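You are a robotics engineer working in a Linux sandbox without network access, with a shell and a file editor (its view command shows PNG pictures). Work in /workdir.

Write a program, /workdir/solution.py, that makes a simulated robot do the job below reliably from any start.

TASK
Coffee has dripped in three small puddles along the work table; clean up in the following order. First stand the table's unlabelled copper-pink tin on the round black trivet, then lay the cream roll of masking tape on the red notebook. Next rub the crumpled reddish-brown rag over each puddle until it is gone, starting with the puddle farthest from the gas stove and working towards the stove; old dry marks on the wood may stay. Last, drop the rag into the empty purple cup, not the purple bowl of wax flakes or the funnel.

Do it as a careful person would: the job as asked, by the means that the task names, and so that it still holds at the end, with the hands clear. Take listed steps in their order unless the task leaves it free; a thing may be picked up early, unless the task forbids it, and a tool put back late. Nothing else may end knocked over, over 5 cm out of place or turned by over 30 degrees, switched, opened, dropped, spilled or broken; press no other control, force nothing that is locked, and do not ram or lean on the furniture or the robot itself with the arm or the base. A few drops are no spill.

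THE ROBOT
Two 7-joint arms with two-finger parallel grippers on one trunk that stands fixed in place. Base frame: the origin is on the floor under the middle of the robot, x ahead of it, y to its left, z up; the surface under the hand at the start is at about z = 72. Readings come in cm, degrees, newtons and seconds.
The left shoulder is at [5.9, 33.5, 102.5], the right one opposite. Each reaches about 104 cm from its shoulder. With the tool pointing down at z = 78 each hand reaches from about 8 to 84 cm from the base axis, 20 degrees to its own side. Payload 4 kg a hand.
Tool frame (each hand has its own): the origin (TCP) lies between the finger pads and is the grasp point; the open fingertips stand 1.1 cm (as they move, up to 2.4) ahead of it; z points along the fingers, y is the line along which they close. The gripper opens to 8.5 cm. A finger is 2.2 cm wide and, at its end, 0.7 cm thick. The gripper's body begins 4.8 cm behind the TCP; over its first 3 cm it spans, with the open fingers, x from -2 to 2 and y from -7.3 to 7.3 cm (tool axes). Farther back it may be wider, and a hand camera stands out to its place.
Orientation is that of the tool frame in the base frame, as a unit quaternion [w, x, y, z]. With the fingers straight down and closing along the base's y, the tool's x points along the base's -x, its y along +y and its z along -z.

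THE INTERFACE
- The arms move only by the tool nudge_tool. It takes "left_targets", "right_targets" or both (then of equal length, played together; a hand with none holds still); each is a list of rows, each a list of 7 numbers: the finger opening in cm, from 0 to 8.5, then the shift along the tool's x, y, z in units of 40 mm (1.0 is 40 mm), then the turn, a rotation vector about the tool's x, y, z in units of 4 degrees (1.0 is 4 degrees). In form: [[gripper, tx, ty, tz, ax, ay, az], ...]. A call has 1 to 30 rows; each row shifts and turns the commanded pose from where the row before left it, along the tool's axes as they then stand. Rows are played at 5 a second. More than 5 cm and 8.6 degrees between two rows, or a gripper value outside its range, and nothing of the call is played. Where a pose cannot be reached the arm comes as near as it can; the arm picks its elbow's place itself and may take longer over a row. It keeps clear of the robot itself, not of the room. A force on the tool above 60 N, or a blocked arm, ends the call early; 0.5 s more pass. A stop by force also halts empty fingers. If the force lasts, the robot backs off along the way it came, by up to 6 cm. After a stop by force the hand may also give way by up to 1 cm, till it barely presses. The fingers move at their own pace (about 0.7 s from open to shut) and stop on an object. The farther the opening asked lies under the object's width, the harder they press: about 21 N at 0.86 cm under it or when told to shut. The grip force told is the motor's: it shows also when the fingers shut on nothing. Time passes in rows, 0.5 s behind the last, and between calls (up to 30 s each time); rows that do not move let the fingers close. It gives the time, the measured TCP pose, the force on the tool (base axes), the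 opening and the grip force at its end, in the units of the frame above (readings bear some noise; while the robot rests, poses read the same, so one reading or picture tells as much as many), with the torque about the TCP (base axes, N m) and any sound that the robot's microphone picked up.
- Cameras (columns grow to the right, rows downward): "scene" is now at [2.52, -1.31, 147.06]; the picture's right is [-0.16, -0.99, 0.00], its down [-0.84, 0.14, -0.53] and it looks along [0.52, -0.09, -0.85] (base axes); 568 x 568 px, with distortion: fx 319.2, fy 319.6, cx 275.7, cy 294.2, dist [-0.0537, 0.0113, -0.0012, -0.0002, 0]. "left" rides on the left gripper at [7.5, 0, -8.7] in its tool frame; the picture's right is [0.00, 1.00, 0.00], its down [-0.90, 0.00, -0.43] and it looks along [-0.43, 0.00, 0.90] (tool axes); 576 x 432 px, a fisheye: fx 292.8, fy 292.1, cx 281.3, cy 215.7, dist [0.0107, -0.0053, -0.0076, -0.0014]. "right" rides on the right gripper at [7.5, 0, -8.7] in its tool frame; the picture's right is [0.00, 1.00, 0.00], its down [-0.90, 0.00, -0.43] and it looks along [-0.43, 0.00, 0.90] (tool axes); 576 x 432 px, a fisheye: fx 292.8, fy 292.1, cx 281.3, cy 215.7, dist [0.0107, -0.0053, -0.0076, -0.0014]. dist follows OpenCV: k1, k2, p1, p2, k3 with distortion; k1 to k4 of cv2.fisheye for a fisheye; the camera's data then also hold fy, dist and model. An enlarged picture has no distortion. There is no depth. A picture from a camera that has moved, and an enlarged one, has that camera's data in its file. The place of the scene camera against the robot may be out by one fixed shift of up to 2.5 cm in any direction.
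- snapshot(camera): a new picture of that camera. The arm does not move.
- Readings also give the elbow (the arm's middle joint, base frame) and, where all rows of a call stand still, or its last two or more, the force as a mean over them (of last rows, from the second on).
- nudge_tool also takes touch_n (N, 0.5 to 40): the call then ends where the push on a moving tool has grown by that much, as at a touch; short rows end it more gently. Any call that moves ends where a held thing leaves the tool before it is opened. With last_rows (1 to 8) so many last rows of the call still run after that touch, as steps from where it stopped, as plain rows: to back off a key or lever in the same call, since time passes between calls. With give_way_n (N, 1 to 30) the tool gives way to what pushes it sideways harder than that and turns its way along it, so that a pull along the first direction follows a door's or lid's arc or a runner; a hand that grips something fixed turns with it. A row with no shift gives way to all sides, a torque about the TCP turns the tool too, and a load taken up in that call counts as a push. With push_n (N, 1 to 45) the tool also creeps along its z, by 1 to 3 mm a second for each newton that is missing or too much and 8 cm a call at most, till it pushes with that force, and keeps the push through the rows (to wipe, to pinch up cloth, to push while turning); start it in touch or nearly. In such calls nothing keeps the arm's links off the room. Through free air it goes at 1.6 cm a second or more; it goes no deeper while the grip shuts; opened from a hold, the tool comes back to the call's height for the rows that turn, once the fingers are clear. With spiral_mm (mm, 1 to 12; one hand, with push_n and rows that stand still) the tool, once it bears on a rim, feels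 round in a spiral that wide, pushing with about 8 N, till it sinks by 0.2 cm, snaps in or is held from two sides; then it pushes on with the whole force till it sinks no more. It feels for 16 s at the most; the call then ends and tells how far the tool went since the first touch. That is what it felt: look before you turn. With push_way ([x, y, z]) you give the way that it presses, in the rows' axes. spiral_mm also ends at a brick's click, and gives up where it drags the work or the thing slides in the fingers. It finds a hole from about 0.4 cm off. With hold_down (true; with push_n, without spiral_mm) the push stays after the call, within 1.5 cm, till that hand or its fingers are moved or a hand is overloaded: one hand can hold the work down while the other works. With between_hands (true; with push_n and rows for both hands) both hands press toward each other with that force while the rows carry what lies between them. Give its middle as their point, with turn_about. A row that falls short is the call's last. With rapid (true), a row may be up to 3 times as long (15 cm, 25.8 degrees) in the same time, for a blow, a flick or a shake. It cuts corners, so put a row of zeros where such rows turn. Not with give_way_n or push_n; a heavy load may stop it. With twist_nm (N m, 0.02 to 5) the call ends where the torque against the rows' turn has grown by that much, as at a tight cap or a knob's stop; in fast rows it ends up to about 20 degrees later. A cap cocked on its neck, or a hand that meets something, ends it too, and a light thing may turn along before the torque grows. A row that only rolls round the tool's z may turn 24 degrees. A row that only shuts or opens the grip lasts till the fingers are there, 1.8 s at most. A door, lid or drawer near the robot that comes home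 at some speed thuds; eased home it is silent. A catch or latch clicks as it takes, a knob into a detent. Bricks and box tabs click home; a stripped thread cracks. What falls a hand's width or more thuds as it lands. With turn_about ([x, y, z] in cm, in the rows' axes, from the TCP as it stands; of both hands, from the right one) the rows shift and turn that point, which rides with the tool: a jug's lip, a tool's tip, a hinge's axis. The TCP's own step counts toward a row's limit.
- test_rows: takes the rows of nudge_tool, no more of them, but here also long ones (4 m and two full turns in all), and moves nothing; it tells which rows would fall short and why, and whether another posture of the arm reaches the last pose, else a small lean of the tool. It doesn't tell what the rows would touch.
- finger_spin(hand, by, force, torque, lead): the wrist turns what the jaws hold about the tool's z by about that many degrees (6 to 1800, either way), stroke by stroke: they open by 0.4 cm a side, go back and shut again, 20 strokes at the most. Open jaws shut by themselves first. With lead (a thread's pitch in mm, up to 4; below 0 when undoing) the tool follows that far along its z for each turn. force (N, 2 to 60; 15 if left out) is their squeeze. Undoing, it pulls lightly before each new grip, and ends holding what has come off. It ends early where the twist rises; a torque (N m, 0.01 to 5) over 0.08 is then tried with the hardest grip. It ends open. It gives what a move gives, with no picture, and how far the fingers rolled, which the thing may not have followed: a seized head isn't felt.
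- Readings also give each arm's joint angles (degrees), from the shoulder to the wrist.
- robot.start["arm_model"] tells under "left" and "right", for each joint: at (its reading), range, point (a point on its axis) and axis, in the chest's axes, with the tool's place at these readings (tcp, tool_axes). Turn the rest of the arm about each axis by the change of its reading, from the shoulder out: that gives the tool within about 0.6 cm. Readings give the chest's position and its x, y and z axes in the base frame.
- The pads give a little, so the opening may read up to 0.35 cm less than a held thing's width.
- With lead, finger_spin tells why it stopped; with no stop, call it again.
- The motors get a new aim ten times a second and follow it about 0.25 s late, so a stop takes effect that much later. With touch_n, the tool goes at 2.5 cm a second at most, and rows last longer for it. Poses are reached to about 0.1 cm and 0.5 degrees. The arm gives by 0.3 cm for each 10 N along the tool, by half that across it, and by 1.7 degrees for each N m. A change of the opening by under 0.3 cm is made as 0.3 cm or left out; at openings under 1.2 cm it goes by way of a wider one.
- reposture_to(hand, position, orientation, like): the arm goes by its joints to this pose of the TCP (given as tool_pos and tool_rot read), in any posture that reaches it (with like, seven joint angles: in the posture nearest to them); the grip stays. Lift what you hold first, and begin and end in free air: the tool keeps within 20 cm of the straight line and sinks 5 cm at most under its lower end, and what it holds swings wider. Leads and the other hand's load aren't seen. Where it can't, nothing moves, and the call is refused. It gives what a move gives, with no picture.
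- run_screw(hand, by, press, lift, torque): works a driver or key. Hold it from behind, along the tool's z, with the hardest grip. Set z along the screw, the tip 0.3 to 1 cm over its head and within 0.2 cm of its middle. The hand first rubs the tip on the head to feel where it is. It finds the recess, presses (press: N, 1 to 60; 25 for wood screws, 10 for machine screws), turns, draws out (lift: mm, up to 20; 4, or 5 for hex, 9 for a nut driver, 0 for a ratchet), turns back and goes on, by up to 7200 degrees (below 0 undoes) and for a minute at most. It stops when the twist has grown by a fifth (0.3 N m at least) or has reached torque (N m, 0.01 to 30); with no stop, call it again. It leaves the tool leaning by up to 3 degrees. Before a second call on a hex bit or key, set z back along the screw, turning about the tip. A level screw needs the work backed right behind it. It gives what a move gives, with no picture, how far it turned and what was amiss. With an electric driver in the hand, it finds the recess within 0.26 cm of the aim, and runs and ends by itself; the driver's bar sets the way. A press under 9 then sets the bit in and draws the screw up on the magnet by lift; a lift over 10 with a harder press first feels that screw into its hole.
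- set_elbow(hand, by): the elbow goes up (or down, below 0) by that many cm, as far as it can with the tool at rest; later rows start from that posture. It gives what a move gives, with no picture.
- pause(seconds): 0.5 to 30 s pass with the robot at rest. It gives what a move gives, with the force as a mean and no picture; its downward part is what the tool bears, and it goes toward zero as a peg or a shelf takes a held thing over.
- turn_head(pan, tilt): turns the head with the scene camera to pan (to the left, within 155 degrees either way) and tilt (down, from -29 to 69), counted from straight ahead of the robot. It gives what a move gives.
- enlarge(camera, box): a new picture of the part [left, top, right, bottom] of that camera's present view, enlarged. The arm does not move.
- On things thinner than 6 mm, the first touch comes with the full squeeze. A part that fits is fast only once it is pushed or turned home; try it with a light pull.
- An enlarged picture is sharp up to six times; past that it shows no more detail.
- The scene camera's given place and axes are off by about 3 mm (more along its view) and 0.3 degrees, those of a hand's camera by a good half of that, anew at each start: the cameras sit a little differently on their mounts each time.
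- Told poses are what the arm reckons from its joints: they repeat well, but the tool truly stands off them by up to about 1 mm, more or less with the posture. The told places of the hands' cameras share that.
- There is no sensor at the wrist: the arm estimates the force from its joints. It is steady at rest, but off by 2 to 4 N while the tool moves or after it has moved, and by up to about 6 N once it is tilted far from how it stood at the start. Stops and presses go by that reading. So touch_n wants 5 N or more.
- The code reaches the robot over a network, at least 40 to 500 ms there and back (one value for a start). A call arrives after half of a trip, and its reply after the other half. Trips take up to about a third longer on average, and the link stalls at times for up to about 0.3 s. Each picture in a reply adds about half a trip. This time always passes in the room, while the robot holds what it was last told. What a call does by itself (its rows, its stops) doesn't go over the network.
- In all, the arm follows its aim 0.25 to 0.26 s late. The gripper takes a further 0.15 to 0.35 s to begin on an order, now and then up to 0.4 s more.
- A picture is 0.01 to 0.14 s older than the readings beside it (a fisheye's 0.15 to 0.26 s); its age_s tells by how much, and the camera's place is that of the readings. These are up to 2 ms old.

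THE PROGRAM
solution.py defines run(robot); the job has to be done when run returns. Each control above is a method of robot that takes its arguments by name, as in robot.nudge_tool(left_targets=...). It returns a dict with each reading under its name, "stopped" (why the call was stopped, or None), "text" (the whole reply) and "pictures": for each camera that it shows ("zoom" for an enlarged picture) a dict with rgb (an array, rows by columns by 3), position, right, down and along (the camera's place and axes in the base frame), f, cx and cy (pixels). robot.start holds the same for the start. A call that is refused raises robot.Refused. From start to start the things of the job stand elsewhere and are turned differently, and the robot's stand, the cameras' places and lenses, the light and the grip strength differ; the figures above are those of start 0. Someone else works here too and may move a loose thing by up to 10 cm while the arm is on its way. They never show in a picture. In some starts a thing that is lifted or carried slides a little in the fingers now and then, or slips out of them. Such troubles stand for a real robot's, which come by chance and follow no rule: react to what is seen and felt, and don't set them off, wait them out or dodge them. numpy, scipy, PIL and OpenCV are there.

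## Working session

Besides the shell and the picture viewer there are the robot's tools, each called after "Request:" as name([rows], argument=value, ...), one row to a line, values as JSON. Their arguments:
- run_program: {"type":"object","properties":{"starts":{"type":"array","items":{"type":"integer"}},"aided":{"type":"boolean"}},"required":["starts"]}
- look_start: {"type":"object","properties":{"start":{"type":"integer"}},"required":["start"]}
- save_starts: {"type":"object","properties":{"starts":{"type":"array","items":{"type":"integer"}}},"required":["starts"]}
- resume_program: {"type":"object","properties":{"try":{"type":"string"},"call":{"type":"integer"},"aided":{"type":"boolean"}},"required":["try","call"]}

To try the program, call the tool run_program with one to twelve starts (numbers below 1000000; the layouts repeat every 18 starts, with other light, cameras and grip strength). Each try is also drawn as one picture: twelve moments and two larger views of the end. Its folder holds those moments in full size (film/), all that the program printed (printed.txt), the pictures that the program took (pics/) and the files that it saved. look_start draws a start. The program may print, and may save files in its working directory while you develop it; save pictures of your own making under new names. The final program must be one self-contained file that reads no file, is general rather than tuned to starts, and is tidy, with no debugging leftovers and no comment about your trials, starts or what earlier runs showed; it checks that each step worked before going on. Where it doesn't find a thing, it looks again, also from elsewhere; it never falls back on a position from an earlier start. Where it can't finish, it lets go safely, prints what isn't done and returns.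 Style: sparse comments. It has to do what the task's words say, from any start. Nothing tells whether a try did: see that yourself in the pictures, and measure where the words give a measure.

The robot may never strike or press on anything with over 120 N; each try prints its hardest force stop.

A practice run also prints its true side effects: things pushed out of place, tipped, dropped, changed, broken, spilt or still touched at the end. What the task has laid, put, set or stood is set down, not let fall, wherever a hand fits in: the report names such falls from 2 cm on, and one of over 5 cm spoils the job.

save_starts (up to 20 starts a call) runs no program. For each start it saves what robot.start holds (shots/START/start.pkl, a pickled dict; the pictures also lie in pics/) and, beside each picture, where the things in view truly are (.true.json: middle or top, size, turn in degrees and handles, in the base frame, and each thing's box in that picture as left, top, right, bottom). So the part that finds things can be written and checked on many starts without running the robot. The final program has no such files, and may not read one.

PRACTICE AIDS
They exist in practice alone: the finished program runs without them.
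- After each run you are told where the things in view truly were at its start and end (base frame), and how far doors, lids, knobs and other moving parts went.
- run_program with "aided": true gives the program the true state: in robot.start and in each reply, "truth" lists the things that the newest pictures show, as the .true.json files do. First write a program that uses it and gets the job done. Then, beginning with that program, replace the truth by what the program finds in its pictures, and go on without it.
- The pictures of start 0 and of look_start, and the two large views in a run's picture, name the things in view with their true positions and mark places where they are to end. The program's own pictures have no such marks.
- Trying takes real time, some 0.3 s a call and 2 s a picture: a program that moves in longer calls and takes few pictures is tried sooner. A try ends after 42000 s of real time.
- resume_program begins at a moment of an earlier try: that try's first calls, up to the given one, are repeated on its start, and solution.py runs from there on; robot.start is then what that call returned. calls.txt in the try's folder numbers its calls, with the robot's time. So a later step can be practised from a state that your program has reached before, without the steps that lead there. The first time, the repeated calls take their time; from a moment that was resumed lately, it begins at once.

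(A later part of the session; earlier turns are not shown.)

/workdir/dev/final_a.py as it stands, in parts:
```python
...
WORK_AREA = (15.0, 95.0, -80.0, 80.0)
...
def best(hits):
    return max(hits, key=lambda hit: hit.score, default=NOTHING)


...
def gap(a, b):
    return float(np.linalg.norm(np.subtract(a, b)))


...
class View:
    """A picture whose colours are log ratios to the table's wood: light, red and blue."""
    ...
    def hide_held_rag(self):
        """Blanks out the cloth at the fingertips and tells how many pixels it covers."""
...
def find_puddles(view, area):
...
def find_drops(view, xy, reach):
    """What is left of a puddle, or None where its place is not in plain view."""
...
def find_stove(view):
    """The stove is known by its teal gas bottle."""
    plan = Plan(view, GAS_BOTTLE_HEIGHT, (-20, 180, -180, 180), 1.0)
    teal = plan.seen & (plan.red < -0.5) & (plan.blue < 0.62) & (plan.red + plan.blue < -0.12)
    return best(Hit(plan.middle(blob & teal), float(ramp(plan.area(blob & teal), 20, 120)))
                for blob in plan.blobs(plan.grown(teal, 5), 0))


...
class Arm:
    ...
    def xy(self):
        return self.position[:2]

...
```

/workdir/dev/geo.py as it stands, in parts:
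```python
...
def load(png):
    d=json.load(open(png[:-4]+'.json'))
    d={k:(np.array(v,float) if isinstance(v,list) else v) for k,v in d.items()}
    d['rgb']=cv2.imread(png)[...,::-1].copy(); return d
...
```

View /workdir/dev/m.png

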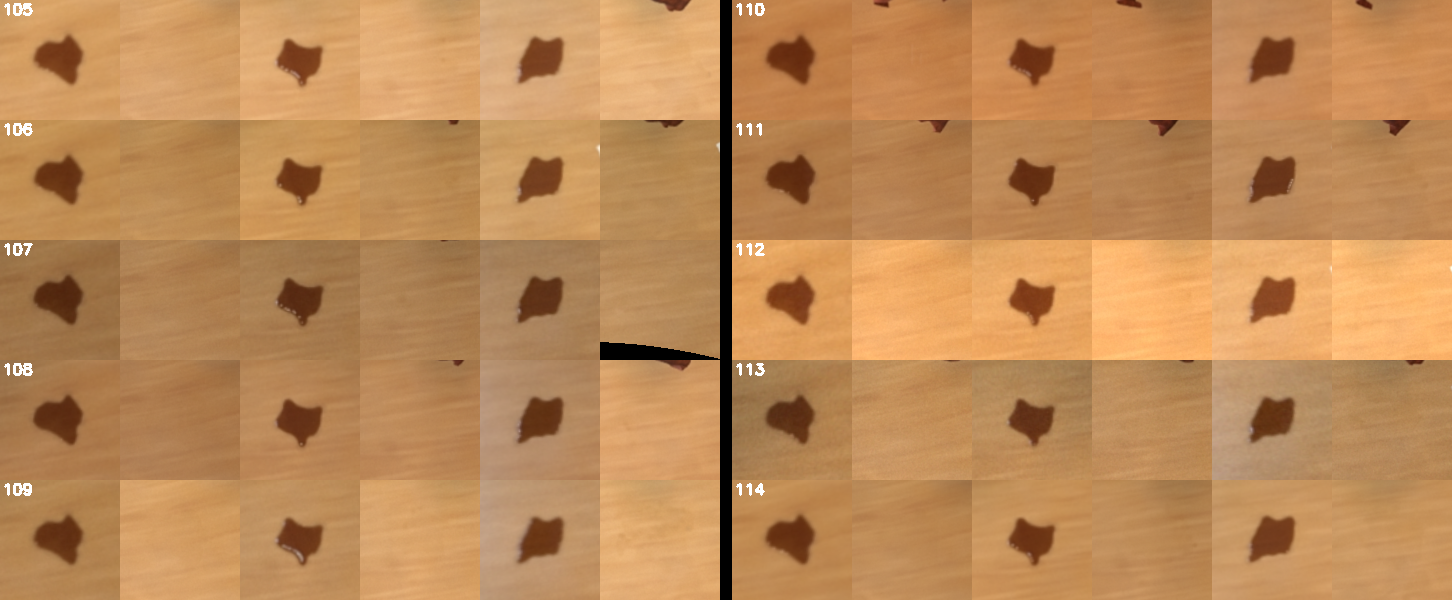

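View /workdir/runs/022_start110/film.png

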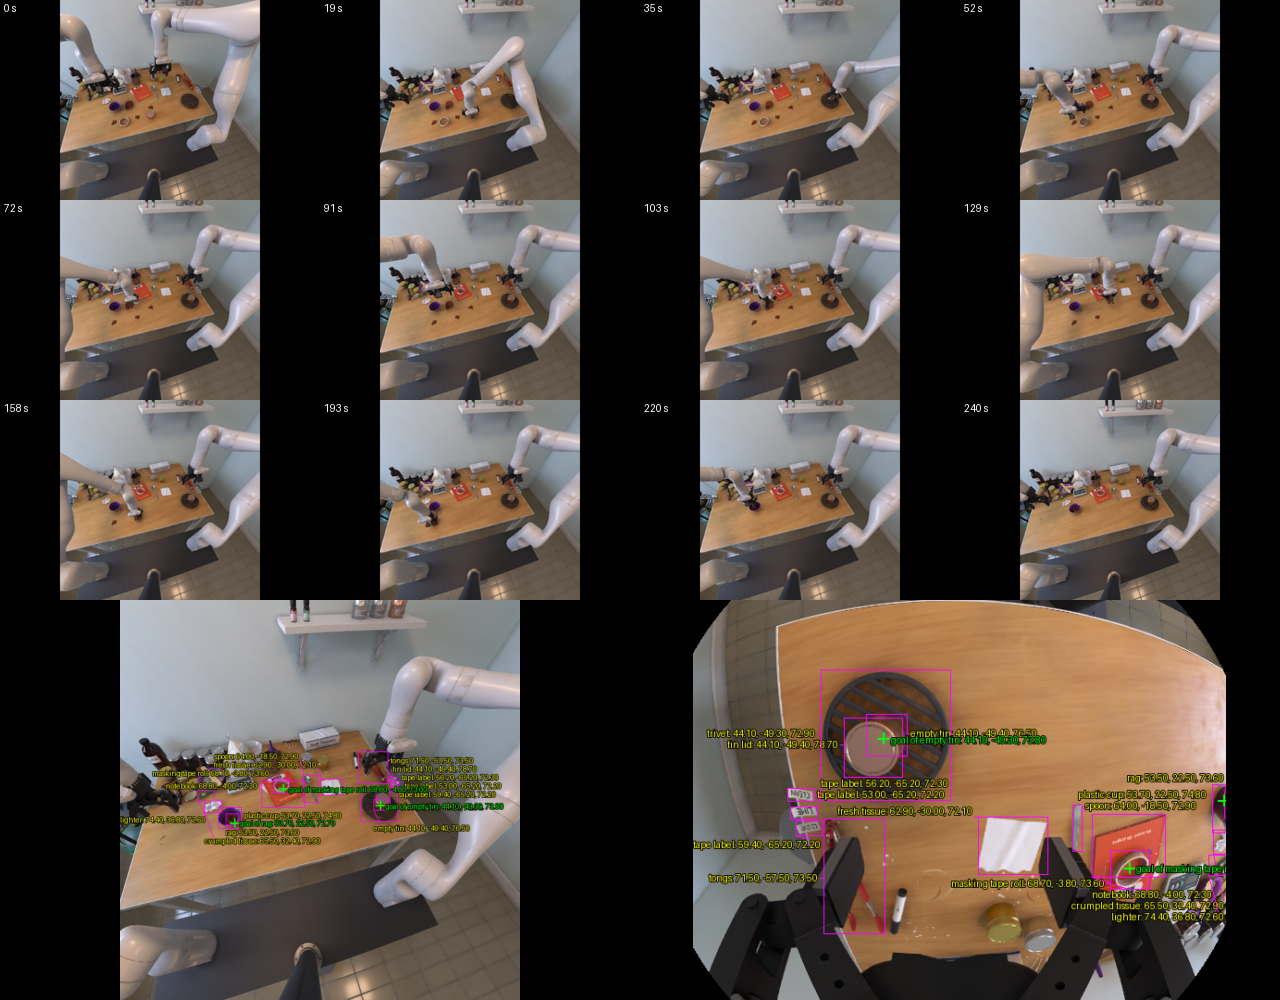

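Request:
run_program(starts=[115,116,117,118,119,120,121,122])

```text
start 115: the program ran to its end; ended at 210 s after 125 calls; force stops 0; side effects: none; picture: runs/023_start115/film.png
truly, at the start (base frame, cm): empty tin middle [38.0, -8.0, 74.7], turned -90.0 degrees; trivet top [39.8, -33.2, 73.8], turned -154.0 degrees; masking tape roll middle [38.0, 15.0, 72.9], turned -90.0 degrees; notebook middle [68.8, -4.0, 72.3], turned -76.0 degrees; rag middle [55.0, 10.1, 72.8], its own corners [[50.5, 13.7, 72.5], [51.6, 6.7, 72.0], [59.0, 6.6, 72.5], [59.1, 13.4, 72.6]], 62% lying open; plastic cup middle [54.2, 32.0, 74.8], turned -136.0 degrees; tin lid middle [38.0, -8.0, 76.9], turned -90.0 degrees; strip of masking tape middle [41.9, 16.3, 72.9], turned 108.0 degrees; spoon middle [64.0, -18.5, 72.9], turned 6.0 degrees; notebook cover middle [68.8, -4.0, 72.6], turned to -0.0 degrees (shut 0.0, open 178.0); fresh tissue middle [62.9, -30.0, 72.1], its own corners [[58.1, -24.5, 72.1], [57.0, -34.4, 72.0], [67.3, -35.5, 72.0], [68.2, -25.6, 72.0]], 100% lying open; trivet middle [39.8, -33.2, 72.9], turned -154.0 degrees; crumpled tissue middle [65.5, 32.4, 72.9], its own corners [[62.8, 36.0, 72.6], [63.4, 29.7, 72.0], [68.2, 29.4, 72.0], [67.6, 34.9, 72.1]], 61% lying open; paper tissue middle [71.5, 1.3, 72.0], its own corners [[64.3, 2.6, 72.0], [69.7, -5.8, 72.0], [78.7, -0.1, 72.0], [73.3, 8.3, 72.0]], 100% lying open; scale power button middle [75.7, 16.7, 74.4], slid to -0.0 (shut 0.0, open 0.1); tin lid middle [79.5, -30.0, 76.9], turned -50.0 degrees
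truly, at the end (base frame, cm): empty tin middle [39.6, -33.3, 76.5], turned -90.0 degrees; masking tape roll middle [68.8, -3.9, 73.6], turned -81.0 degrees; notebook middle [68.9, -4.0, 72.3], turned -75.0 degrees; rag middle [54.4, 32.4, 73.8], its own corners [[53.1, 35.1, 75.5], [51.8, 29.5, 72.8], [57.3, 29.9, 74.2], [56.3, 34.4, 75.4]], 29% lying open; plastic cup middle [54.2, 32.0, 74.8], turned -136.0 degrees; tin lid middle [39.6, -33.3, 78.7], turned -90.0 degrees; trivet middle [39.8, -33.2, 72.9], turned -154.0 degrees; strip of masking tape middle [43.2, 17.6, 72.0], turned 117.0 degrees; crumpled tissue middle [65.5, 32.4, 72.9], its own corners [[62.8, 36.0, 72.6], [63.4, 29.7, 72.0], [68.2, 29.4, 72.0], [67.6, 34.9, 72.1]], 61% lying open; fresh tissue middle [62.9, -30.0, 72.1], its own corners [[58.1, -24.5, 72.1], [57.0, -34.4, 72.0], [67.3, -35.5, 72.0], [68.2, -25.6, 72.0]], 100% lying open; tape label middle [53.0, -65.2, 72.2], turned -99.0 degrees; tape label middle [56.2, -65.2, 72.3], turned -86.0 degrees; tape label middle [59.4, -65.2, 72.2], turned -79.0 degrees; lighter middle [74.4, 36.8, 72.6], turned -60.0 degrees; tongs middle [71.5, -57.5, 73.5], turned 4.0 degrees; spoon middle [64.0, -18.5, 72.9], turned 6.0 degrees
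truly, parts that move: notebook cover turns from 0 (shut) to 178 (open) degrees: -0 at the start, -0 to -0 on the way, -0 at the end; scale power button slides from 0 (shut) to 1 (open) mm: -0 at the start, -0 to -0 on the way, -0 at the end; scale tare button slides from 0 (shut) to 1 (open) mm: -0 at the start, -0 to -0 on the way, -0 at the end; scale light button slides from 0 (shut) to 1 (open) mm: -0 at the start, -0 to -0 on the way, -0 at the end; lighter button slides from 0 (shut) to 4 (open) mm: -0 at the start, -0 to -0 on the way, -0 at the end
Done: tin on the trivet
Done: tape on the notebook
Done: puddles wiped
Done: rag in the cup
Done: last check

start 116: the program ran to its end; ended at 228 s after 117 calls; force stops 0; side effects: none; picture: runs/023_start116/film.png
truly, at the start (base frame, cm): empty tin middle [38.0, -13.0, 74.7], turned -90.0 degrees; trivet top [45.2, -46.7, 73.8], turned 8.0 degrees; masking tape roll middle [39.4, 11.3, 72.9], turned 90.0 degrees; notebook middle [68.8, -9.0, 72.3], turned -75.0 degrees; rag middle [55.0, 5.1, 72.8], its own corners [[50.5, 8.7, 72.5], [51.6, 1.7, 72.0], [59.0, 1.6, 72.5], [59.0, 8.4, 72.6]], 62% lying open; plastic cup middle [51.0, 40.1, 74.8], turned -16.0 degrees; strip of masking tape middle [35.5, 10.0, 72.9], turned -72.0 degrees; crumpled tissue middle [65.5, 27.4, 72.9], its own corners [[62.8, 31.0, 72.6], [63.4, 24.7, 72.0], [68.2, 24.4, 72.0], [67.6, 29.9, 72.1]], 61% lying open; tin lid middle [38.0, -13.0, 76.9], turned -90.0 degrees; scale power button middle [75.7, 11.7, 74.4], slid to -0.0 (shut 0.0, open 0.1); scale tare button middle [76.0, 10.0, 74.4], slid to -0.0 (shut 0.0, open 0.1); scale light button middle [76.2, 8.3, 74.4], slid to -0.0 (shut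 0.0, open 0.1); lighter middle [74.4, 31.8, 72.6], turned -60.0 degrees; paper tissue middle [71.5, -3.7, 72.0], its own corners [[64.3, -2.3, 72.0], [69.7, -10.8, 72.0], [78.7, -5.1, 72.0], [73.3, 3.4, 72.0]], 100% lying open; wooden stick middle [83.4, 20.3, 76.5], turned -108.0 degrees; kitchen scale middle [81.9, 13.9, 74.1], turned -83.0 degrees
truly, at the end (base frame, cm): empty tin middle [45.1, -46.5, 76.5], turned -91.0 degrees; masking tape roll middle [69.6, -8.9, 73.6], turned 95.0 degrees; notebook middle [68.9, -9.0, 72.3], turned -75.0 degrees; rag middle [50.9, 40.5, 73.6], its own corners [[49.9, 43.3, 75.4], [48.6, 37.9, 73.7], [52.1, 36.7, 73.5], [53.7, 42.3, 74.8]], 31% lying open; plastic cup middle [51.0, 40.1, 74.8], turned -16.0 degrees; tin lid middle [45.1, -46.5, 78.7], turned -91.0 degrees; trivet middle [45.2, -46.7, 72.9], turned 8.0 degrees; fresh tissue middle [62.9, -35.0, 72.1], its own corners [[58.1, -29.5, 72.1], [57.0, -39.4, 72.0], [67.3, -40.5, 72.0], [68.2, -30.5, 72.0]], 100% lying open; crumpled tissue middle [65.5, 27.4, 72.9], its own corners [[62.8, 31.0, 72.6], [63.4, 24.7, 72.0], [68.2, 24.4, 72.0], [67.6, 29.9, 72.1]], 61% lying open; spoon middle [64.0, -23.5, 72.9], turned 6.0 degrees; lighter middle [74.4, 31.8, 72.6], turned -60.0 degrees; tape label middle [53.0, -70.2, 72.2], turned -99.0 degrees; tin lid middle [75.4, 39.6, 72.6], turned -90.0 degrees; tin lid middle [79.5, -35.0, 76.9], turned -50.0 degrees; probe thermometer middle [80.1, 48.0, 72.8], turned 22.0 degrees; tape label middle [56.2, -70.2, 72.3], turned -86.0 degrees
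truly, parts that move: scale power button slides from 0 (shut) to 1 (open) mm: -0 at the start, -0 to -0 on the way, -0 at the end; scale tare button slides from 0 (shut) to 1 (open) mm: -0 at the start, -0 to -0 on the way, -0 at the end; scale light button slides from 0 (shut) to 1 (open) mm: -0 at the start, -0 to -0 on the way, -0 at the end; notebook cover turns from 0 (shut) to 178 (open) degrees: -0 at the start, -0 to -0 on the way, -0 at the end; lighter button slides from 0 (shut) to 4 (open) mm: -0 at the start, -0 to -0 on the way, -0 at the end
Done: tin on the trivet
Done: tape on the notebook
Done: puddles wiped
Done: rag in the cup
Done: last check

start 117: the program ran to its end; ended at 206 s after 119 calls; force stops 0; side effects: none; picture: runs/023_start117/film.png
truly, at the start (base frame, cm): empty tin middle [33.0, -13.0, 74.7], turned -90.0 degrees; trivet top [39.8, -43.8, 73.8], turned -179.0 degrees; masking tape roll middle [33.0, 10.0, 72.9], turned -90.0 degrees; notebook middle [63.8, -9.0, 72.3], turned -76.0 degrees; rag middle [50.0, 5.1, 72.8], its own corners [[45.5, 8.7, 72.5], [46.6, 1.7, 72.0], [54.0, 1.6, 72.5], [54.0, 8.4, 72.6]], 62% lying open; plastic cup middle [49.6, 21.3, 74.8], turned -115.0 degrees; tin lid middle [33.0, -13.0, 76.9], turned -90.0 degrees; spoon middle [59.0, -23.5, 72.9], turned 6.0 degrees; crumpled tissue middle [60.5, 27.4, 72.9], its own corners [[57.8, 31.0, 72.6], [58.4, 24.7, 72.0], [63.2, 24.4, 72.0], [62.6, 29.9, 72.1]], 61% lying open; strip of masking tape middle [36.9, 11.3, 72.9], turned 108.0 degrees; scale power button middle [70.7, 11.7, 74.4], slid to -0.0 (shut 0.0, open 0.1); notebook cover middle [63.8, -9.0, 72.6], turned to -0.0 degrees (shut 0.0, open 178.0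); scale tare button middle [71.0, 10.0, 74.4], slid to -0.0 (shut 0.0, open 0.1); fresh tissue middle [57.9, -35.0, 72.1], its own corners [[53.0, -29.5, 72.1], [52.0, -39.4, 72.0], [62.3, -40.5, 72.0], [63.2, -30.6, 72.0]], 100% lying open; scale light button middle [71.2, 8.3, 74.4], slid to -0.0 (shut 0.0, open 0.1); wooden stick middle [78.4, 20.3, 76.5], turned -108.0 degrees
truly, at the end (base frame, cm): empty tin middle [39.4, -43.8, 76.5], turned -90.0 degrees; masking tape roll middle [64.2, -9.0, 73.6], turned -81.0 degrees; notebook middle [63.8, -9.0, 72.3], turned -75.0 degrees; rag middle [49.3, 21.5, 73.6], its own corners [[48.1, 24.1, 75.8], [47.9, 18.7, 73.7], [52.2, 19.1, 73.1], [51.8, 23.5, 73.6]], 29% lying open; plastic cup middle [49.6, 21.3, 74.8], turned -115.0 degrees; tin lid middle [39.4, -43.8, 78.7], turned -90.0 degrees; trivet middle [39.8, -43.8, 72.9], turned -179.0 degrees; fresh tissue middle [57.9, -35.0, 72.1], its own corners [[53.0, -29.5, 72.1], [52.0, -39.4, 72.0], [62.3, -40.5, 72.0], [63.2, -30.6, 72.0]], 100% lying open; crumpled tissue middle [60.5, 27.4, 72.9], its own corners [[57.8, 31.0, 72.6], [58.4, 24.7, 72.0], [63.2, 24.4, 72.0], [62.6, 29.9, 72.1]], 61% lying open; spoon middle [59.0, -23.5, 72.9], turned 6.0 degrees; strip of masking tape middle [38.1, 12.2, 72.0], turned 116.0 degrees; lighter middle [69.4, 31.8, 72.6], turned -60.0 degrees; tin lid middle [74.5, -35.0, 76.9], turned -50.0 degrees; tin lid middle [70.5, 39.6, 72.6], turned -90.0 degrees; probe thermometer middle [75.1, 48.0, 72.8], turned 22.0 degrees; empty tin middle [74.5, -35.0, 74.7], turned -50.0 degrees
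truly, parts that move: scale power button slides from 0 (shut) to 1 (open) mm: -0 at the start, -0 to -0 on the way, -0 at the end; notebook cover turns from 0 (shut) to 178 (open) degrees: -0 at the start, -0 to -0 on the way, -0 at the end; scale tare button slides from 0 (shut) to 1 (open) mm: -0 at the start, -0 to -0 on the way, -0 at the end; scale light button slides from 0 (shut) to 1 (open) mm: -0 at the start, -0 to -0 on the way, -0 at the end; lighter button slides from 0 (shut) to 4 (open) mm: -0 at the start, -0 to -0 on the way, -0 at the end
Done: tin on the trivet
Done: tape on the notebook
Done: puddles wiped
Done: rag in the cup
Done: last check

start 118: the program ran to its end; ended at 205 s after 122 calls; force stops 0; side effects: none; picture: runs/023_start118/film.png
truly, at the start (base frame, cm): empty tin middle [38.0, -13.0, 74.7], turned -90.0 degrees; trivet top [35.0, -35.7, 73.8], turned -69.0 degrees; masking tape roll middle [36.4, 10.3, 72.9], turned -12.0 degrees; notebook middle [68.8, -9.0, 72.3], turned -76.0 degrees; rag middle [55.0, 5.1, 72.8], its own corners [[50.5, 8.7, 72.5], [51.6, 1.7, 72.0], [59.0, 1.6, 72.5], [59.0, 8.4, 72.6]], 62% lying open; plastic cup middle [59.0, 14.5, 74.8], turned -178.0 degrees; tin lid middle [38.0, -13.0, 76.9], turned -90.0 degrees; spoon middle [64.0, -23.5, 72.9], turned 6.0 degrees; trivet middle [35.0, -35.7, 72.9], turned -69.0 degrees; fresh tissue middle [62.9, -35.0, 72.1], its own corners [[58.0, -29.5, 72.1], [57.0, -39.4, 72.0], [67.3, -40.5, 72.0], [68.2, -30.6, 72.0]], 100% lying open; strip of masking tape middle [36.0, 14.4, 72.9], turned -174.0 degrees; crumpled tissue middle [65.5, 27.4, 72.9], its own corners [[62.8, 31.0, 72.6], [63.4, 24.7, 72.0], [68.2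, 24.4, 72.0], [67.6, 29.9, 72.1]], 61% lying open; notebook cover middle [68.8, -9.0, 72.6], turned to -0.0 degrees (shut 0.0, open 178.0); scale power button middle [75.7, 11.7, 74.4], slid to -0.0 (shut 0.0, open 0.1); scale tare button middle [76.0, 10.0, 74.4], slid to -0.0 (shut 0.0, open 0.1); scale light button middle [76.2, 8.3, 74.4], slid to -0.0 (shut 0.0, open 0.1)
truly, at the end (base frame, cm): empty tin middle [34.9, -35.9, 76.5], turned -90.0 degrees; trivet top [35.0, -35.7, 73.8], turned -69.0 degrees; masking tape roll middle [69.3, -9.1, 73.6], turned -5.0 degrees; notebook middle [68.9, -9.0, 72.3], turned -76.0 degrees; rag middle [59.1, 13.8, 73.2], its own corners [[56.5, 15.0, 72.4], [56.7, 12.2, 75.0], [60.6, 12.7, 72.8], [62.3, 15.7, 74.0]], 21% lying open; plastic cup middle [59.0, 14.5, 74.8], turned -178.0 degrees; tin lid middle [34.9, -35.9, 78.7], turned -90.0 degrees; trivet middle [35.0, -35.7, 72.9], turned -69.0 degrees; fresh tissue middle [62.9, -35.0, 72.1], its own corners [[58.0, -29.5, 72.1], [57.0, -39.4, 72.0], [67.3, -40.5, 72.0], [68.2, -30.6, 72.0]], 100% lying open; crumpled tissue middle [65.5, 27.4, 72.9], its own corners [[62.8, 31.0, 72.6], [63.4, 24.7, 72.0], [68.2, 24.4, 72.0], [67.6, 29.9, 72.1]], 61% lying open; spoon middle [64.0, -23.5, 72.9], turned 6.0 degrees; lighter middle [74.4, 31.8, 72.6], turned -60.0 degrees; tape label middle [53.0, -70.2, 72.2], turned -99.0 degrees; tin lid middle [75.5, 39.6, 72.6], turned -90.0 degrees; tin lid middle [79.5, -35.0, 76.9], turned -50.0 degrees; probe thermometer middle [80.1, 48.0, 72.8], turned 22.0 degrees
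truly, parts that move: notebook cover turns from 0 (shut) to 178 (open) degrees: -0 at the start, -0 to -0 on the way, -0 at the end; scale power button slides from 0 (shut) to 1 (open) mm: -0 at the start, -0 to -0 on the way, -0 at the end; scale tare button slides from 0 (shut) to 1 (open) mm: -0 at the start, -0 to -0 on the way, -0 at the end; scale light button slides from 0 (shut) to 1 (open) mm: -0 at the start, -0 to -0 on the way, -0 at the end
Done: tin on the trivet
Done: tape on the notebook
Done: puddles wiped
Done: rag in the cup
Done: last check

start 119: the program ran to its end; ended at 203 s after 119 calls; force stops 0; side effects: none; picture: runs/023_start119/film.png
truly, at the start (base frame, cm): empty tin middle [33.0, -13.0, 74.7], turned -90.0 degrees; trivet top [28.2, -39.5, 73.8], turned -164.0 degrees; masking tape roll middle [33.0, 10.0, 72.9], turned -90.0 degrees; notebook middle [63.8, -9.0, 72.3], turned -76.0 degrees; rag middle [50.0, 5.1, 72.8], its own corners [[45.5, 8.7, 72.5], [46.6, 1.7, 72.0], [54.0, 1.6, 72.5], [54.0, 8.4, 72.6]], 62% lying open; plastic cup middle [53.8, 38.3, 74.8], turned -89.0 degrees; tin lid middle [33.0, -13.0, 76.9], turned -90.0 degrees; spoon middle [59.0, -23.5, 72.9], turned 6.0 degrees; crumpled tissue middle [60.5, 27.4, 72.9], its own corners [[57.8, 31.0, 72.6], [58.4, 24.7, 72.0], [63.2, 24.4, 72.0], [62.6, 29.9, 72.1]], 61% lying open; fresh tissue middle [57.9, -35.0, 72.1], its own corners [[53.0, -29.5, 72.1], [52.0, -39.4, 72.0], [62.3, -40.5, 72.0], [63.2, -30.6, 72.0]], 100% lying open; notebook cover middle [63.8, -9.0, 72.6], turned to -0.0 degrees (shut 0.0, open 178.0); strip of masking tape middle [36.9, 11.3, 72.9], turned 108.0 degrees; scale power button middle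 [70.7, 11.7, 74.4], slid to -0.0 (shut 0.0, open 0.1); tin lid middle [74.5, -35.0, 76.9], turned -50.0 degrees; scale tare button middle [71.0, 10.0, 74.4], slid to -0.0 (shut 0.0, open 0.1); lighter middle [69.4, 31.8, 72.6], turned -60.0 degrees
truly, at the end (base frame, cm): empty tin middle [28.5, -39.5, 76.5], turned -90.0 degrees; trivet top [28.2, -39.5, 73.8], turned -164.0 degrees; masking tape roll middle [63.8, -9.2, 73.6], turned -88.0 degrees; notebook middle [63.9, -9.0, 72.3], turned -76.0 degrees; rag middle [53.5, 38.6, 73.7], its own corners [[52.1, 41.1, 75.5], [51.7, 35.5, 74.2], [56.2, 35.7, 73.9], [56.1, 40.2, 74.2]], 30% lying open; plastic cup middle [53.8, 38.3, 74.8], turned -89.0 degrees; tin lid middle [28.5, -39.5, 78.7], turned -90.0 degrees; trivet middle [28.2, -39.5, 72.9], turned -164.0 degrees; fresh tissue middle [57.9, -35.0, 72.1], its own corners [[53.0, -29.5, 72.1], [52.0, -39.4, 72.0], [62.3, -40.5, 72.0], [63.2, -30.6, 72.0]], 100% lying open; crumpled tissue middle [60.5, 27.4, 72.9], its own corners [[57.8, 31.0, 72.6], [58.4, 24.7, 72.0], [63.2, 24.4, 72.0], [62.6, 29.9, 72.1]], 61% lying open; spoon middle [59.0, -23.5, 72.9], turned 6.0 degrees; lighter middle [69.4, 31.8, 72.6], turned -60.0 degrees; strip of masking tape middle [37.9, 11.6, 72.0], turned 111.0 degrees; tin lid middle [74.5, -35.0, 76.9], turned -50.0 degrees; tin lid middle [70.5, 39.6, 72.6], turned -90.0 degrees; probe thermometer middle [75.1, 48.0, 72.8], turned 22.0 degrees
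truly, parts that move: notebook cover turns from 0 (shut) to 178 (open) degrees: -0 at the start, -0 to -0 on the way, -0 at the end; scale power button slides from 0 (shut) to 1 (open) mm: -0 at the start, -0 to -0 on the way, -0 at the end; scale tare button slides from 0 (shut) to 1 (open) mm: -0 at the start, -0 to -0 on the way, -0 at the end; scale light button slides from 0 (shut) to 1 (open) mm: -0 at the start, -0 to -0 on the way, -0 at the end; lighter button slides from 0 (shut) to 4 (open) mm: -0 at the start, -0 to -0 on the way, -0 at the end
Done: tin on the trivet
Done: tape on the notebook
Done: puddles wiped
Done: rag in the cup
Done: last check

start 120: the program ran to its end; ended at 221 s after 117 calls; force stops 0; side effects: none; picture: runs/023_start120/film.png
truly, at the start (base frame, cm): empty tin middle [38.0, -8.0, 74.7], turned -90.0 degrees; trivet top [40.2, -47.2, 73.8], turned 128.0 degrees; masking tape roll middle [37.5, 15.1, 72.9], turned -76.0 degrees; notebook middle [68.8, -4.0, 72.3], turned -75.0 degrees; rag middle [55.0, 10.1, 72.8], its own corners [[50.5, 13.7, 72.5], [51.6, 6.7, 72.0], [59.0, 6.6, 72.5], [59.0, 13.4, 72.6]], 62% lying open; plastic cup middle [61.1, 44.3, 74.8], turned 103.0 degrees; tin lid middle [38.0, -8.0, 76.9], turned -90.0 degrees; spoon middle [64.0, -18.5, 72.9], turned 6.0 degrees; fresh tissue middle [62.9, -30.0, 72.1], its own corners [[58.1, -24.5, 72.1], [57.0, -34.4, 72.0], [67.3, -35.5, 72.0], [68.2, -25.5, 72.0]], 100% lying open
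truly, at the end (base frame, cm): empty tin middle [40.3, -47.3, 76.5], turned -90.0 degrees; trivet top [40.2, -47.2, 73.8], turned 128.0 degrees; masking tape roll middle [68.8, -4.0, 73.6], turned -75.0 degrees; notebook middle [68.8, -4.0, 72.3], turned -75.0 degrees; rag middle [60.9, 44.4, 73.8], its own corners [[58.3, 46.4, 75.3], [58.3, 42.4, 73.5], [63.8, 41.5, 75.5], [62.9, 46.1, 72.4]], 25% lying open; plastic cup middle [61.1, 44.3, 74.8], turned 103.0 degrees; tin lid middle [40.3, -47.3, 78.7], turned -90.0 degrees; trivet middle [40.2, -47.2, 72.9], turned 128.0 degrees; strip of masking tape middle [41.9, 18.1, 72.0], turned 123.0 degrees; crumpled tissue middle [65.5, 32.4, 72.9], its own corners [[62.8, 36.0, 72.6], [63.4, 29.7, 72.0], [68.2, 29.4, 72.0], [67.6, 34.9, 72.1]], 61% lying open; fresh tissue middle [62.9, -30.0, 72.1], its own corners [[58.1, -24.5, 72.1], [57.0, -34.4, 72.0], [67.3, -35.5, 72.0], [68.2, -25.5, 72.0]], 100% lying open; tape label middle [53.0, -65.2, 72.2], turned -99.0 degrees; tape label middle [56.2, -65.2, 72.3], turned -86.0 degrees; tape label middle [59.4, -65.2, 72.2], turned -79.0 degrees; lighter middle [74.4, 36.8, 72.6], turned -60.0 degrees; tongs middle [71.5, -57.5, 73.5], turned 4.0 degrees
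truly, parts that move: notebook cover turns from 0 (shut) to 178 (open) degrees: -0 at the start, -0 to -0 on the way, -0 at the end; scale power button slides from 0 (shut) to 1 (open) mm: -0 at the start, -0 to -0 on the way, -0 at the end; scale tare button slides from 0 (shut) to 1 (open) mm: -0 at the start, -0 to -0 on the way, -0 at the end; scale light button slides from 0 (shut) to 1 (open) mm: -0 at the start, -0 to -0 on the way, -0 at the end; lighter button slides from 0 (shut) to 4 (open) mm: -0 at the start, -0 to -0 on the way, -0 at the end
Done: tin on the trivet
Done: tape on the notebook
Done: puddles wiped
Done: rag in the cup
Done: last check

start 121: the program ran to its end; ended at 198 s after 115 calls; force stops 0; side effects: none; picture: runs/023_start121/film.png
truly, at the start (base frame, cm): empty tin middle [33.0, -8.0, 74.7], turned -90.0 degrees; trivet top [32.1, -31.0, 73.8], turned 131.0 degrees; masking tape roll middle [33.2, 17.0, 72.9], turned -92.0 degrees; notebook middle [63.8, -4.0, 72.3], turned -76.0 degrees; rag middle [50.0, 10.1, 72.8], its own corners [[45.5, 13.7, 72.5], [46.6, 6.7, 72.0], [54.0, 6.6, 72.5], [54.1, 13.4, 72.6]], 62% lying open; plastic cup middle [46.5, 49.5, 74.8], turned -96.0 degrees; tin lid middle [33.0, -8.0, 76.9], turned -90.0 degrees; strip of masking tape middle [37.2, 18.1, 72.9], turned 106.0 degrees; crumpled tissue middle [60.5, 32.4, 72.9], its own corners [[57.8, 36.0, 72.6], [58.4, 29.7, 72.0], [63.2, 29.4, 72.0], [62.6, 34.9, 72.1]], 61% lying open; lighter middle [69.4, 36.8, 72.6], turned -60.0 degrees; spoon middle [59.0, -18.5, 72.9], turned 6.0 degrees; scale power button middle [70.7, 16.7, 74.4], slid to -0.0 (shut 0.0, open 0.1); scale tare button middle [71.0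, 15.0, 74.4], slid to -0.0 (shut 0.0, open 0.1); trivet middle [32.1, -31.0, 72.9], turned 131.0 degrees; notebook cover middle [63.8, -4.0, 72.6], turned to -0.0 degrees (shut 0.0, open 178.0); fresh tissue middle [57.9, -30.0, 72.1], its own corners [[53.1, -24.5, 72.1], [52.0, -34.4, 72.0], [62.3, -35.5, 72.0], [63.2, -25.6, 72.0]], 100% lying open
truly, at the end (base frame, cm): empty tin middle [32.0, -31.0, 76.5], turned -90.0 degrees; trivet top [32.1, -31.0, 73.8], turned 131.0 degrees; masking tape roll middle [63.4, -3.7, 73.6], turned -90.0 degrees; notebook middle [63.8, -4.0, 72.3], turned -76.0 degrees; rag middle [46.3, 49.9, 73.7], its own corners [[43.7, 51.9, 75.4], [43.6, 49.7, 72.8], [49.0, 46.8, 74.0], [48.8, 51.8, 72.6]], 26% lying open; plastic cup middle [46.5, 49.5, 74.8], turned -96.0 degrees; tin lid middle [32.0, -31.0, 78.7], turned -90.0 degrees; trivet middle [32.1, -31.0, 72.9], turned 131.0 degrees; crumpled tissue middle [60.5, 32.4, 72.9], its own corners [[57.8, 36.0, 72.6], [58.4, 29.7, 72.0], [63.2, 29.4, 72.0], [62.6, 34.9, 72.1]], 61% lying open; fresh tissue middle [57.9, -30.0, 72.1], its own corners [[53.1, -24.5, 72.1], [52.0, -34.4, 72.0], [62.3, -35.5, 72.0], [63.2, -25.6, 72.0]], 100% lying open; strip of masking tape middle [38.2, 19.1, 72.0], turned 108.0 degrees; lighter middle [69.4, 36.8, 72.6], turned -60.0 degrees; tape label middle [48.0, -65.2, 72.2], turned -99.0 degrees; tape label middle [51.2, -65.2, 72.3], turned -86.0 degrees; tongs middle [66.5, -57.5, 73.5], turned 4.0 degrees; lighter button middle [71.7, 34.0, 72.6], slid to -0.0 (shut 0.0, open 0.4)
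truly, parts that move: scale power button slides from 0 (shut) to 1 (open) mm: -0 at the start, -0 to -0 on the way, -0 at the end; scale tare button slides from 0 (shut) to 1 (open) mm: -0 at the start, -0 to -0 on the way, -0 at the end; notebook cover turns from 0 (shut) to 178 (open) degrees: -0 at the start, -0 to -0 on the way, -0 at the end; lighter button slides from 0 (shut) to 4 (open) mm: -0 at the start, -0 to -0 on the way, -0 at the end; scale light button slides from 0 (shut) to 1 (open) mm: -0 at the start, -0 to -0 on the way, -0 at the end
Done: tin on the trivet
Done: tape on the notebook
Done: puddles wiped
Done: rag in the cup
Done: last check

start 122: the program ran to its end; ended at 221 s after 126 calls; force stops 0; side effects: none; picture: runs/023_start122/film.png
truly, at the start (base frame, cm): empty tin middle [43.0, -13.0, 74.7], turned -90.0 degrees; trivet top [46.8, -44.6, 73.8], turned -111.0 degrees; masking tape roll middle [43.3, 11.2, 72.9], turned 123.0 degrees; notebook middle [73.8, -9.0, 72.3], turned -76.0 degrees; rag middle [60.0, 5.1, 72.8], its own corners [[55.5, 8.7, 72.5], [56.6, 1.7, 72.0], [64.0, 1.6, 72.5], [64.0, 8.4, 72.6]], 62% lying open; plastic cup middle [66.8, 40.3, 74.8], turned -168.0 degrees; tin lid middle [43.0, -13.0, 76.9], turned -90.0 degrees; trivet middle [46.8, -44.6, 72.9], turned -111.0 degrees; spoon middle [69.0, -23.5, 72.9], turned 6.0 degrees; fresh tissue middle [67.9, -35.0, 72.1], its own corners [[63.0, -29.5, 72.1], [62.0, -39.4, 72.0], [72.3, -40.5, 72.0], [73.2, -30.6, 72.0]], 100% lying open; strip of masking tape middle [40.7, 8.0, 72.9], turned -39.0 degrees; notebook cover middle [73.8, -9.0, 72.6], turned to -0.0 degrees (shut 0.0, open 178.0); paper tissue middle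 [76.5, -3.7, 72.0], its own corners [[69.3, -2.4, 72.0], [74.7, -10.8, 72.0], [83.7, -5.1, 72.0], [78.3, 3.3, 72.0]], 100% lying open; tin lid middle [84.5, -35.0, 76.9], turned -50.0 degrees
truly, at the end (base frame, cm): empty tin middle [46.6, -44.5, 76.5], turned -90.0 degrees; masking tape roll middle [74.3, -9.1, 73.6], turned 137.0 degrees; notebook middle [74.0, -9.0, 72.3], turned -76.0 degrees; rag middle [66.8, 40.5, 73.9], its own corners [[65.3, 42.9, 76.4], [64.4, 37.8, 73.2], [69.5, 37.6, 75.0], [68.5, 43.2, 74.6]], 28% lying open; plastic cup middle [66.8, 40.3, 74.8], turned -168.0 degrees; tin lid middle [46.6, -44.5, 78.7], turned -90.0 degrees; trivet middle [46.8, -44.6, 72.9], turned -111.0 degrees; fresh tissue middle [67.9, -35.0, 72.1], its own corners [[63.0, -29.5, 72.1], [62.0, -39.4, 72.0], [72.3, -40.5, 72.0], [73.2, -30.6, 72.0]], 100% lying open; crumpled tissue middle [70.5, 27.4, 72.9], its own corners [[67.8, 31.0, 72.6], [68.4, 24.7, 72.0], [73.2, 24.4, 72.0], [72.6, 29.9, 72.1]], 61% lying open; spoon middle [69.0, -23.5, 72.9], turned 6.0 degrees; tape label middle [58.0, -70.2, 72.2], turned -99.0 degrees; tape label middle [61.2, -70.2, 72.3], turned -86.0 degrees; lighter middle [79.4, 31.8, 72.6], turned -60.0 degrees
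truly, parts that move: notebook cover turns from 0 (shut) to 178 (open) degrees: -0 at the start, -0 to -0 on the way, -0 at the end; scale power button slides from 0 (shut) to 1 (open) mm: -0 at the start, -0 to -0 on the way, -0 at the end; scale tare button slides from 0 (shut) to 1 (open) mm: -0 at the start, -0 to -0 on the way, -0 at the end; scale light button slides from 0 (shut) to 1 (open) mm: -0 at the start, -0 to -0 on the way, -0 at the end; lighter button slides from 0 (shut) to 4 (open) mm: -0 at the start, -0 to -0 on the way, -0 at the end
Done: tin on the trivet
Done: tape on the notebook
Done: puddles wiped
Done: rag in the cup
Done: last check
```

```bash
cd /workdir && cmp solution.py dev/final_a.py && echo "solution.py unchanged" && python3 - <<'E'
import sys,glob,numpy as np,cv2
sys.path.insert(0,'/workdir/dev'); from geo import *
exec(open('/workdir/dev/p1_vision.py').read())
ends=[]
for d in sorted(glob.glob('runs/022_start*')+glob.glob('runs/023_start*')):
    pics=[load(f) for f in sorted(glob.glob(d+'/pics/*_left.png'))]
    k=next(i for i,p in enumerate(pics) if i and p['position'][2]>103 and len(find_puddles(View(p),WORK_AREA))>=3)
    hs=sorted(find_puddles(View(pics[k]),WORK_AREA),key=lambda h:h.xy[1])
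    stove=best(find_stove(View(load(f))) for f in glob.glob(d+'/pics/*_scene.png')+glob.glob(d+'/pics/000_left.png'))
    first=[]
    for h in hs:
        for i,q in enumerate(pics[k+1:]):
            if abs(q['position'][1]-h.xy[1])<5 and abs(q['position'][0]-h.xy[0])<5 and q['position'][2]<100:
                v=View(q)
                if v.hide_held_rag()>800 and find_drops(v,h.xy,h.size+2)==[]: first.append((i,round(gap(h.xy,stove.xy)))); break
    print(d[-3:],len(hs),'puddles; distance from the stove in the order they vanished:',[x for _,x in sorted(first)])
    if d[-3:] in ('116','118','122'):
        ends.append(cv2.resize(cv2.imread(sorted(glob.glob(d+'/pics/*_scene.png'))[-1])[90:400,40:500],None,fx=1.05,fy=1.05))
cv2.imwrite('dev/ends.png',np.hstack(ends))
E
python3 dev/pud.py runs/023_start1*; python3 - <<'E'
import cv2,numpy as np
a,b=cv2.imread('/workdir/dev/m.png'),cv2.imread('/workdir/dev/ends.png')
b=cv2.resize(b,(a.shape[1],b.shape[0]*a.shape[1]//b.shape[1])); cv2.imwrite('/workdir/dev/m2.png',np.vstack([a,b]))
E
```

```text
solution.py unchanged
105 3 puddles; distance from the stove in the order they vanished: [121, 110, 92]
106 3 puddles; distance from the stove in the order they vanished: [120, 111, 93]
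107 3 puddles; distance from the stove in the order they vanished: [122, 112, 93]
108 3 puddles; distance from the stove in the order they vanished: [126, 116, 99]
109 3 puddles; distance from the stove in the order they vanished: [122, 112, 93]
110 3 puddles; distance from the stove in the order they vanished: [127, 117, 99]
111 3 puddles; distance from the stove in the order they vanished: [122, 112, 94]
112 3 puddles; distance from the stove in the order they vanished: [122, 112, 94]
113 3 puddles; distance from the stove in the order they vanished: [124, 114, 96]
114 3 puddles; distance from the stove in the order they vanished: [122, 112, 94]
115 3 puddles; distance from the stove in the order they vanished: [124, 114, 96]
116 3 puddles; distance from the stove in the order they vanished: [122, 112, 93]
117 3 puddles; distance from the stove in the order they vanished: [117, 107, 89]
118 3 puddles; distance from the stove in the order they vanished: [122, 112, 94]
119 3 puddles; distance from the stove in the order they vanished: [120, 109, 91]
120 3 puddles; distance from the stove in the order they vanished: [124, 113, 94]
121 3 puddles; distance from the stove in the order they vanished: [123, 113, 95]
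122 3 puddles; distance from the stove in the order they vanished: [121, 110, 92]
```

View /workdir/dev/m2.png

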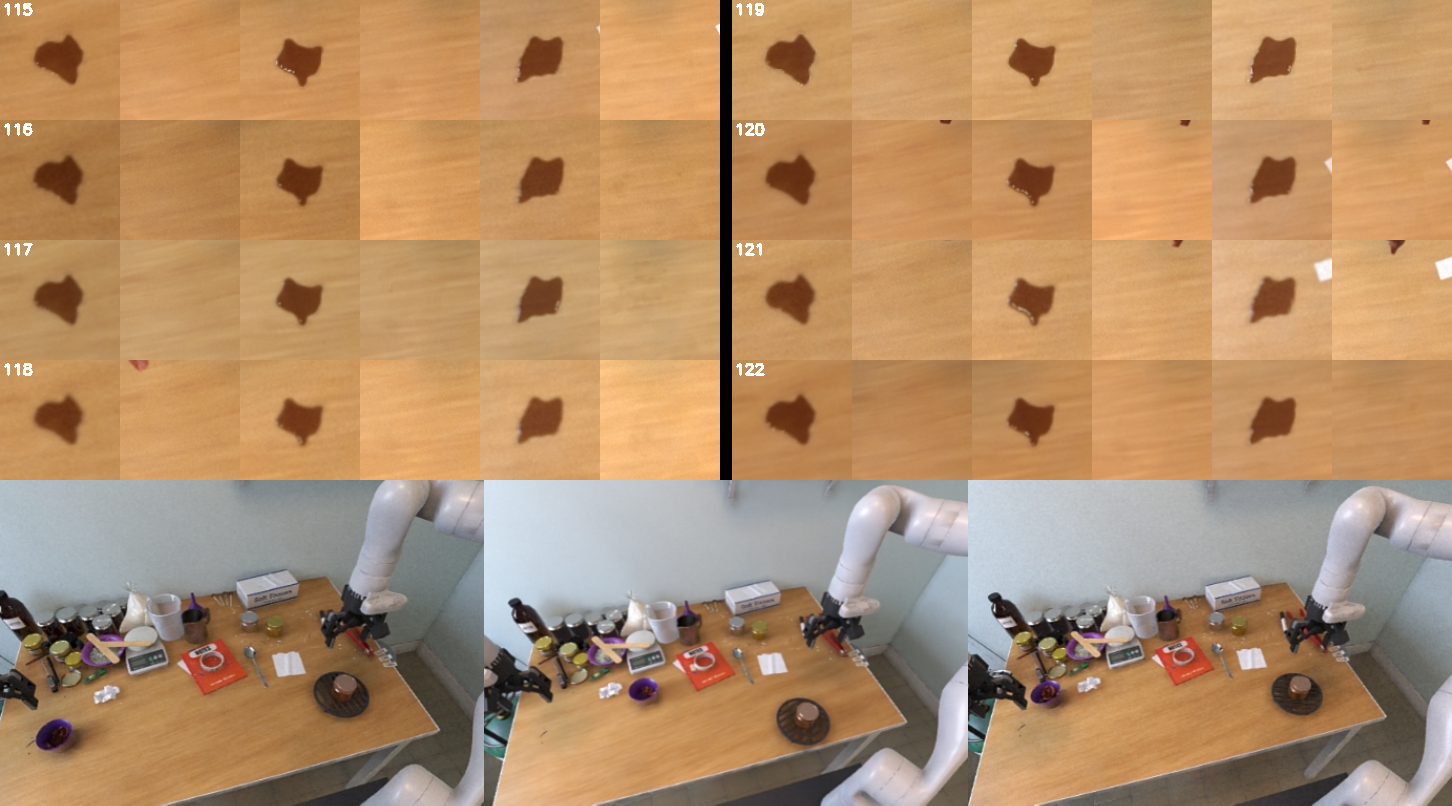

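```bash
cd /workdir && cmp solution.py dev/final_a.py && echo same && python3 -m py_compile solution.py && wc -l solution.py && grep -nE "truth|open\(|imwrite|imread|pickle|\.save\(|np\.load" solution.py; grep -n "#" solution.py | head -40
```

```text
same
845 solution.py
10:# Lengths are in cm, angles in degrees, places in the base frame.
487:    # Finding things
562:    # Handling things
600:    # The tin and the tape
672:    # The puddles
795:    # The cup
816:    # The end
```

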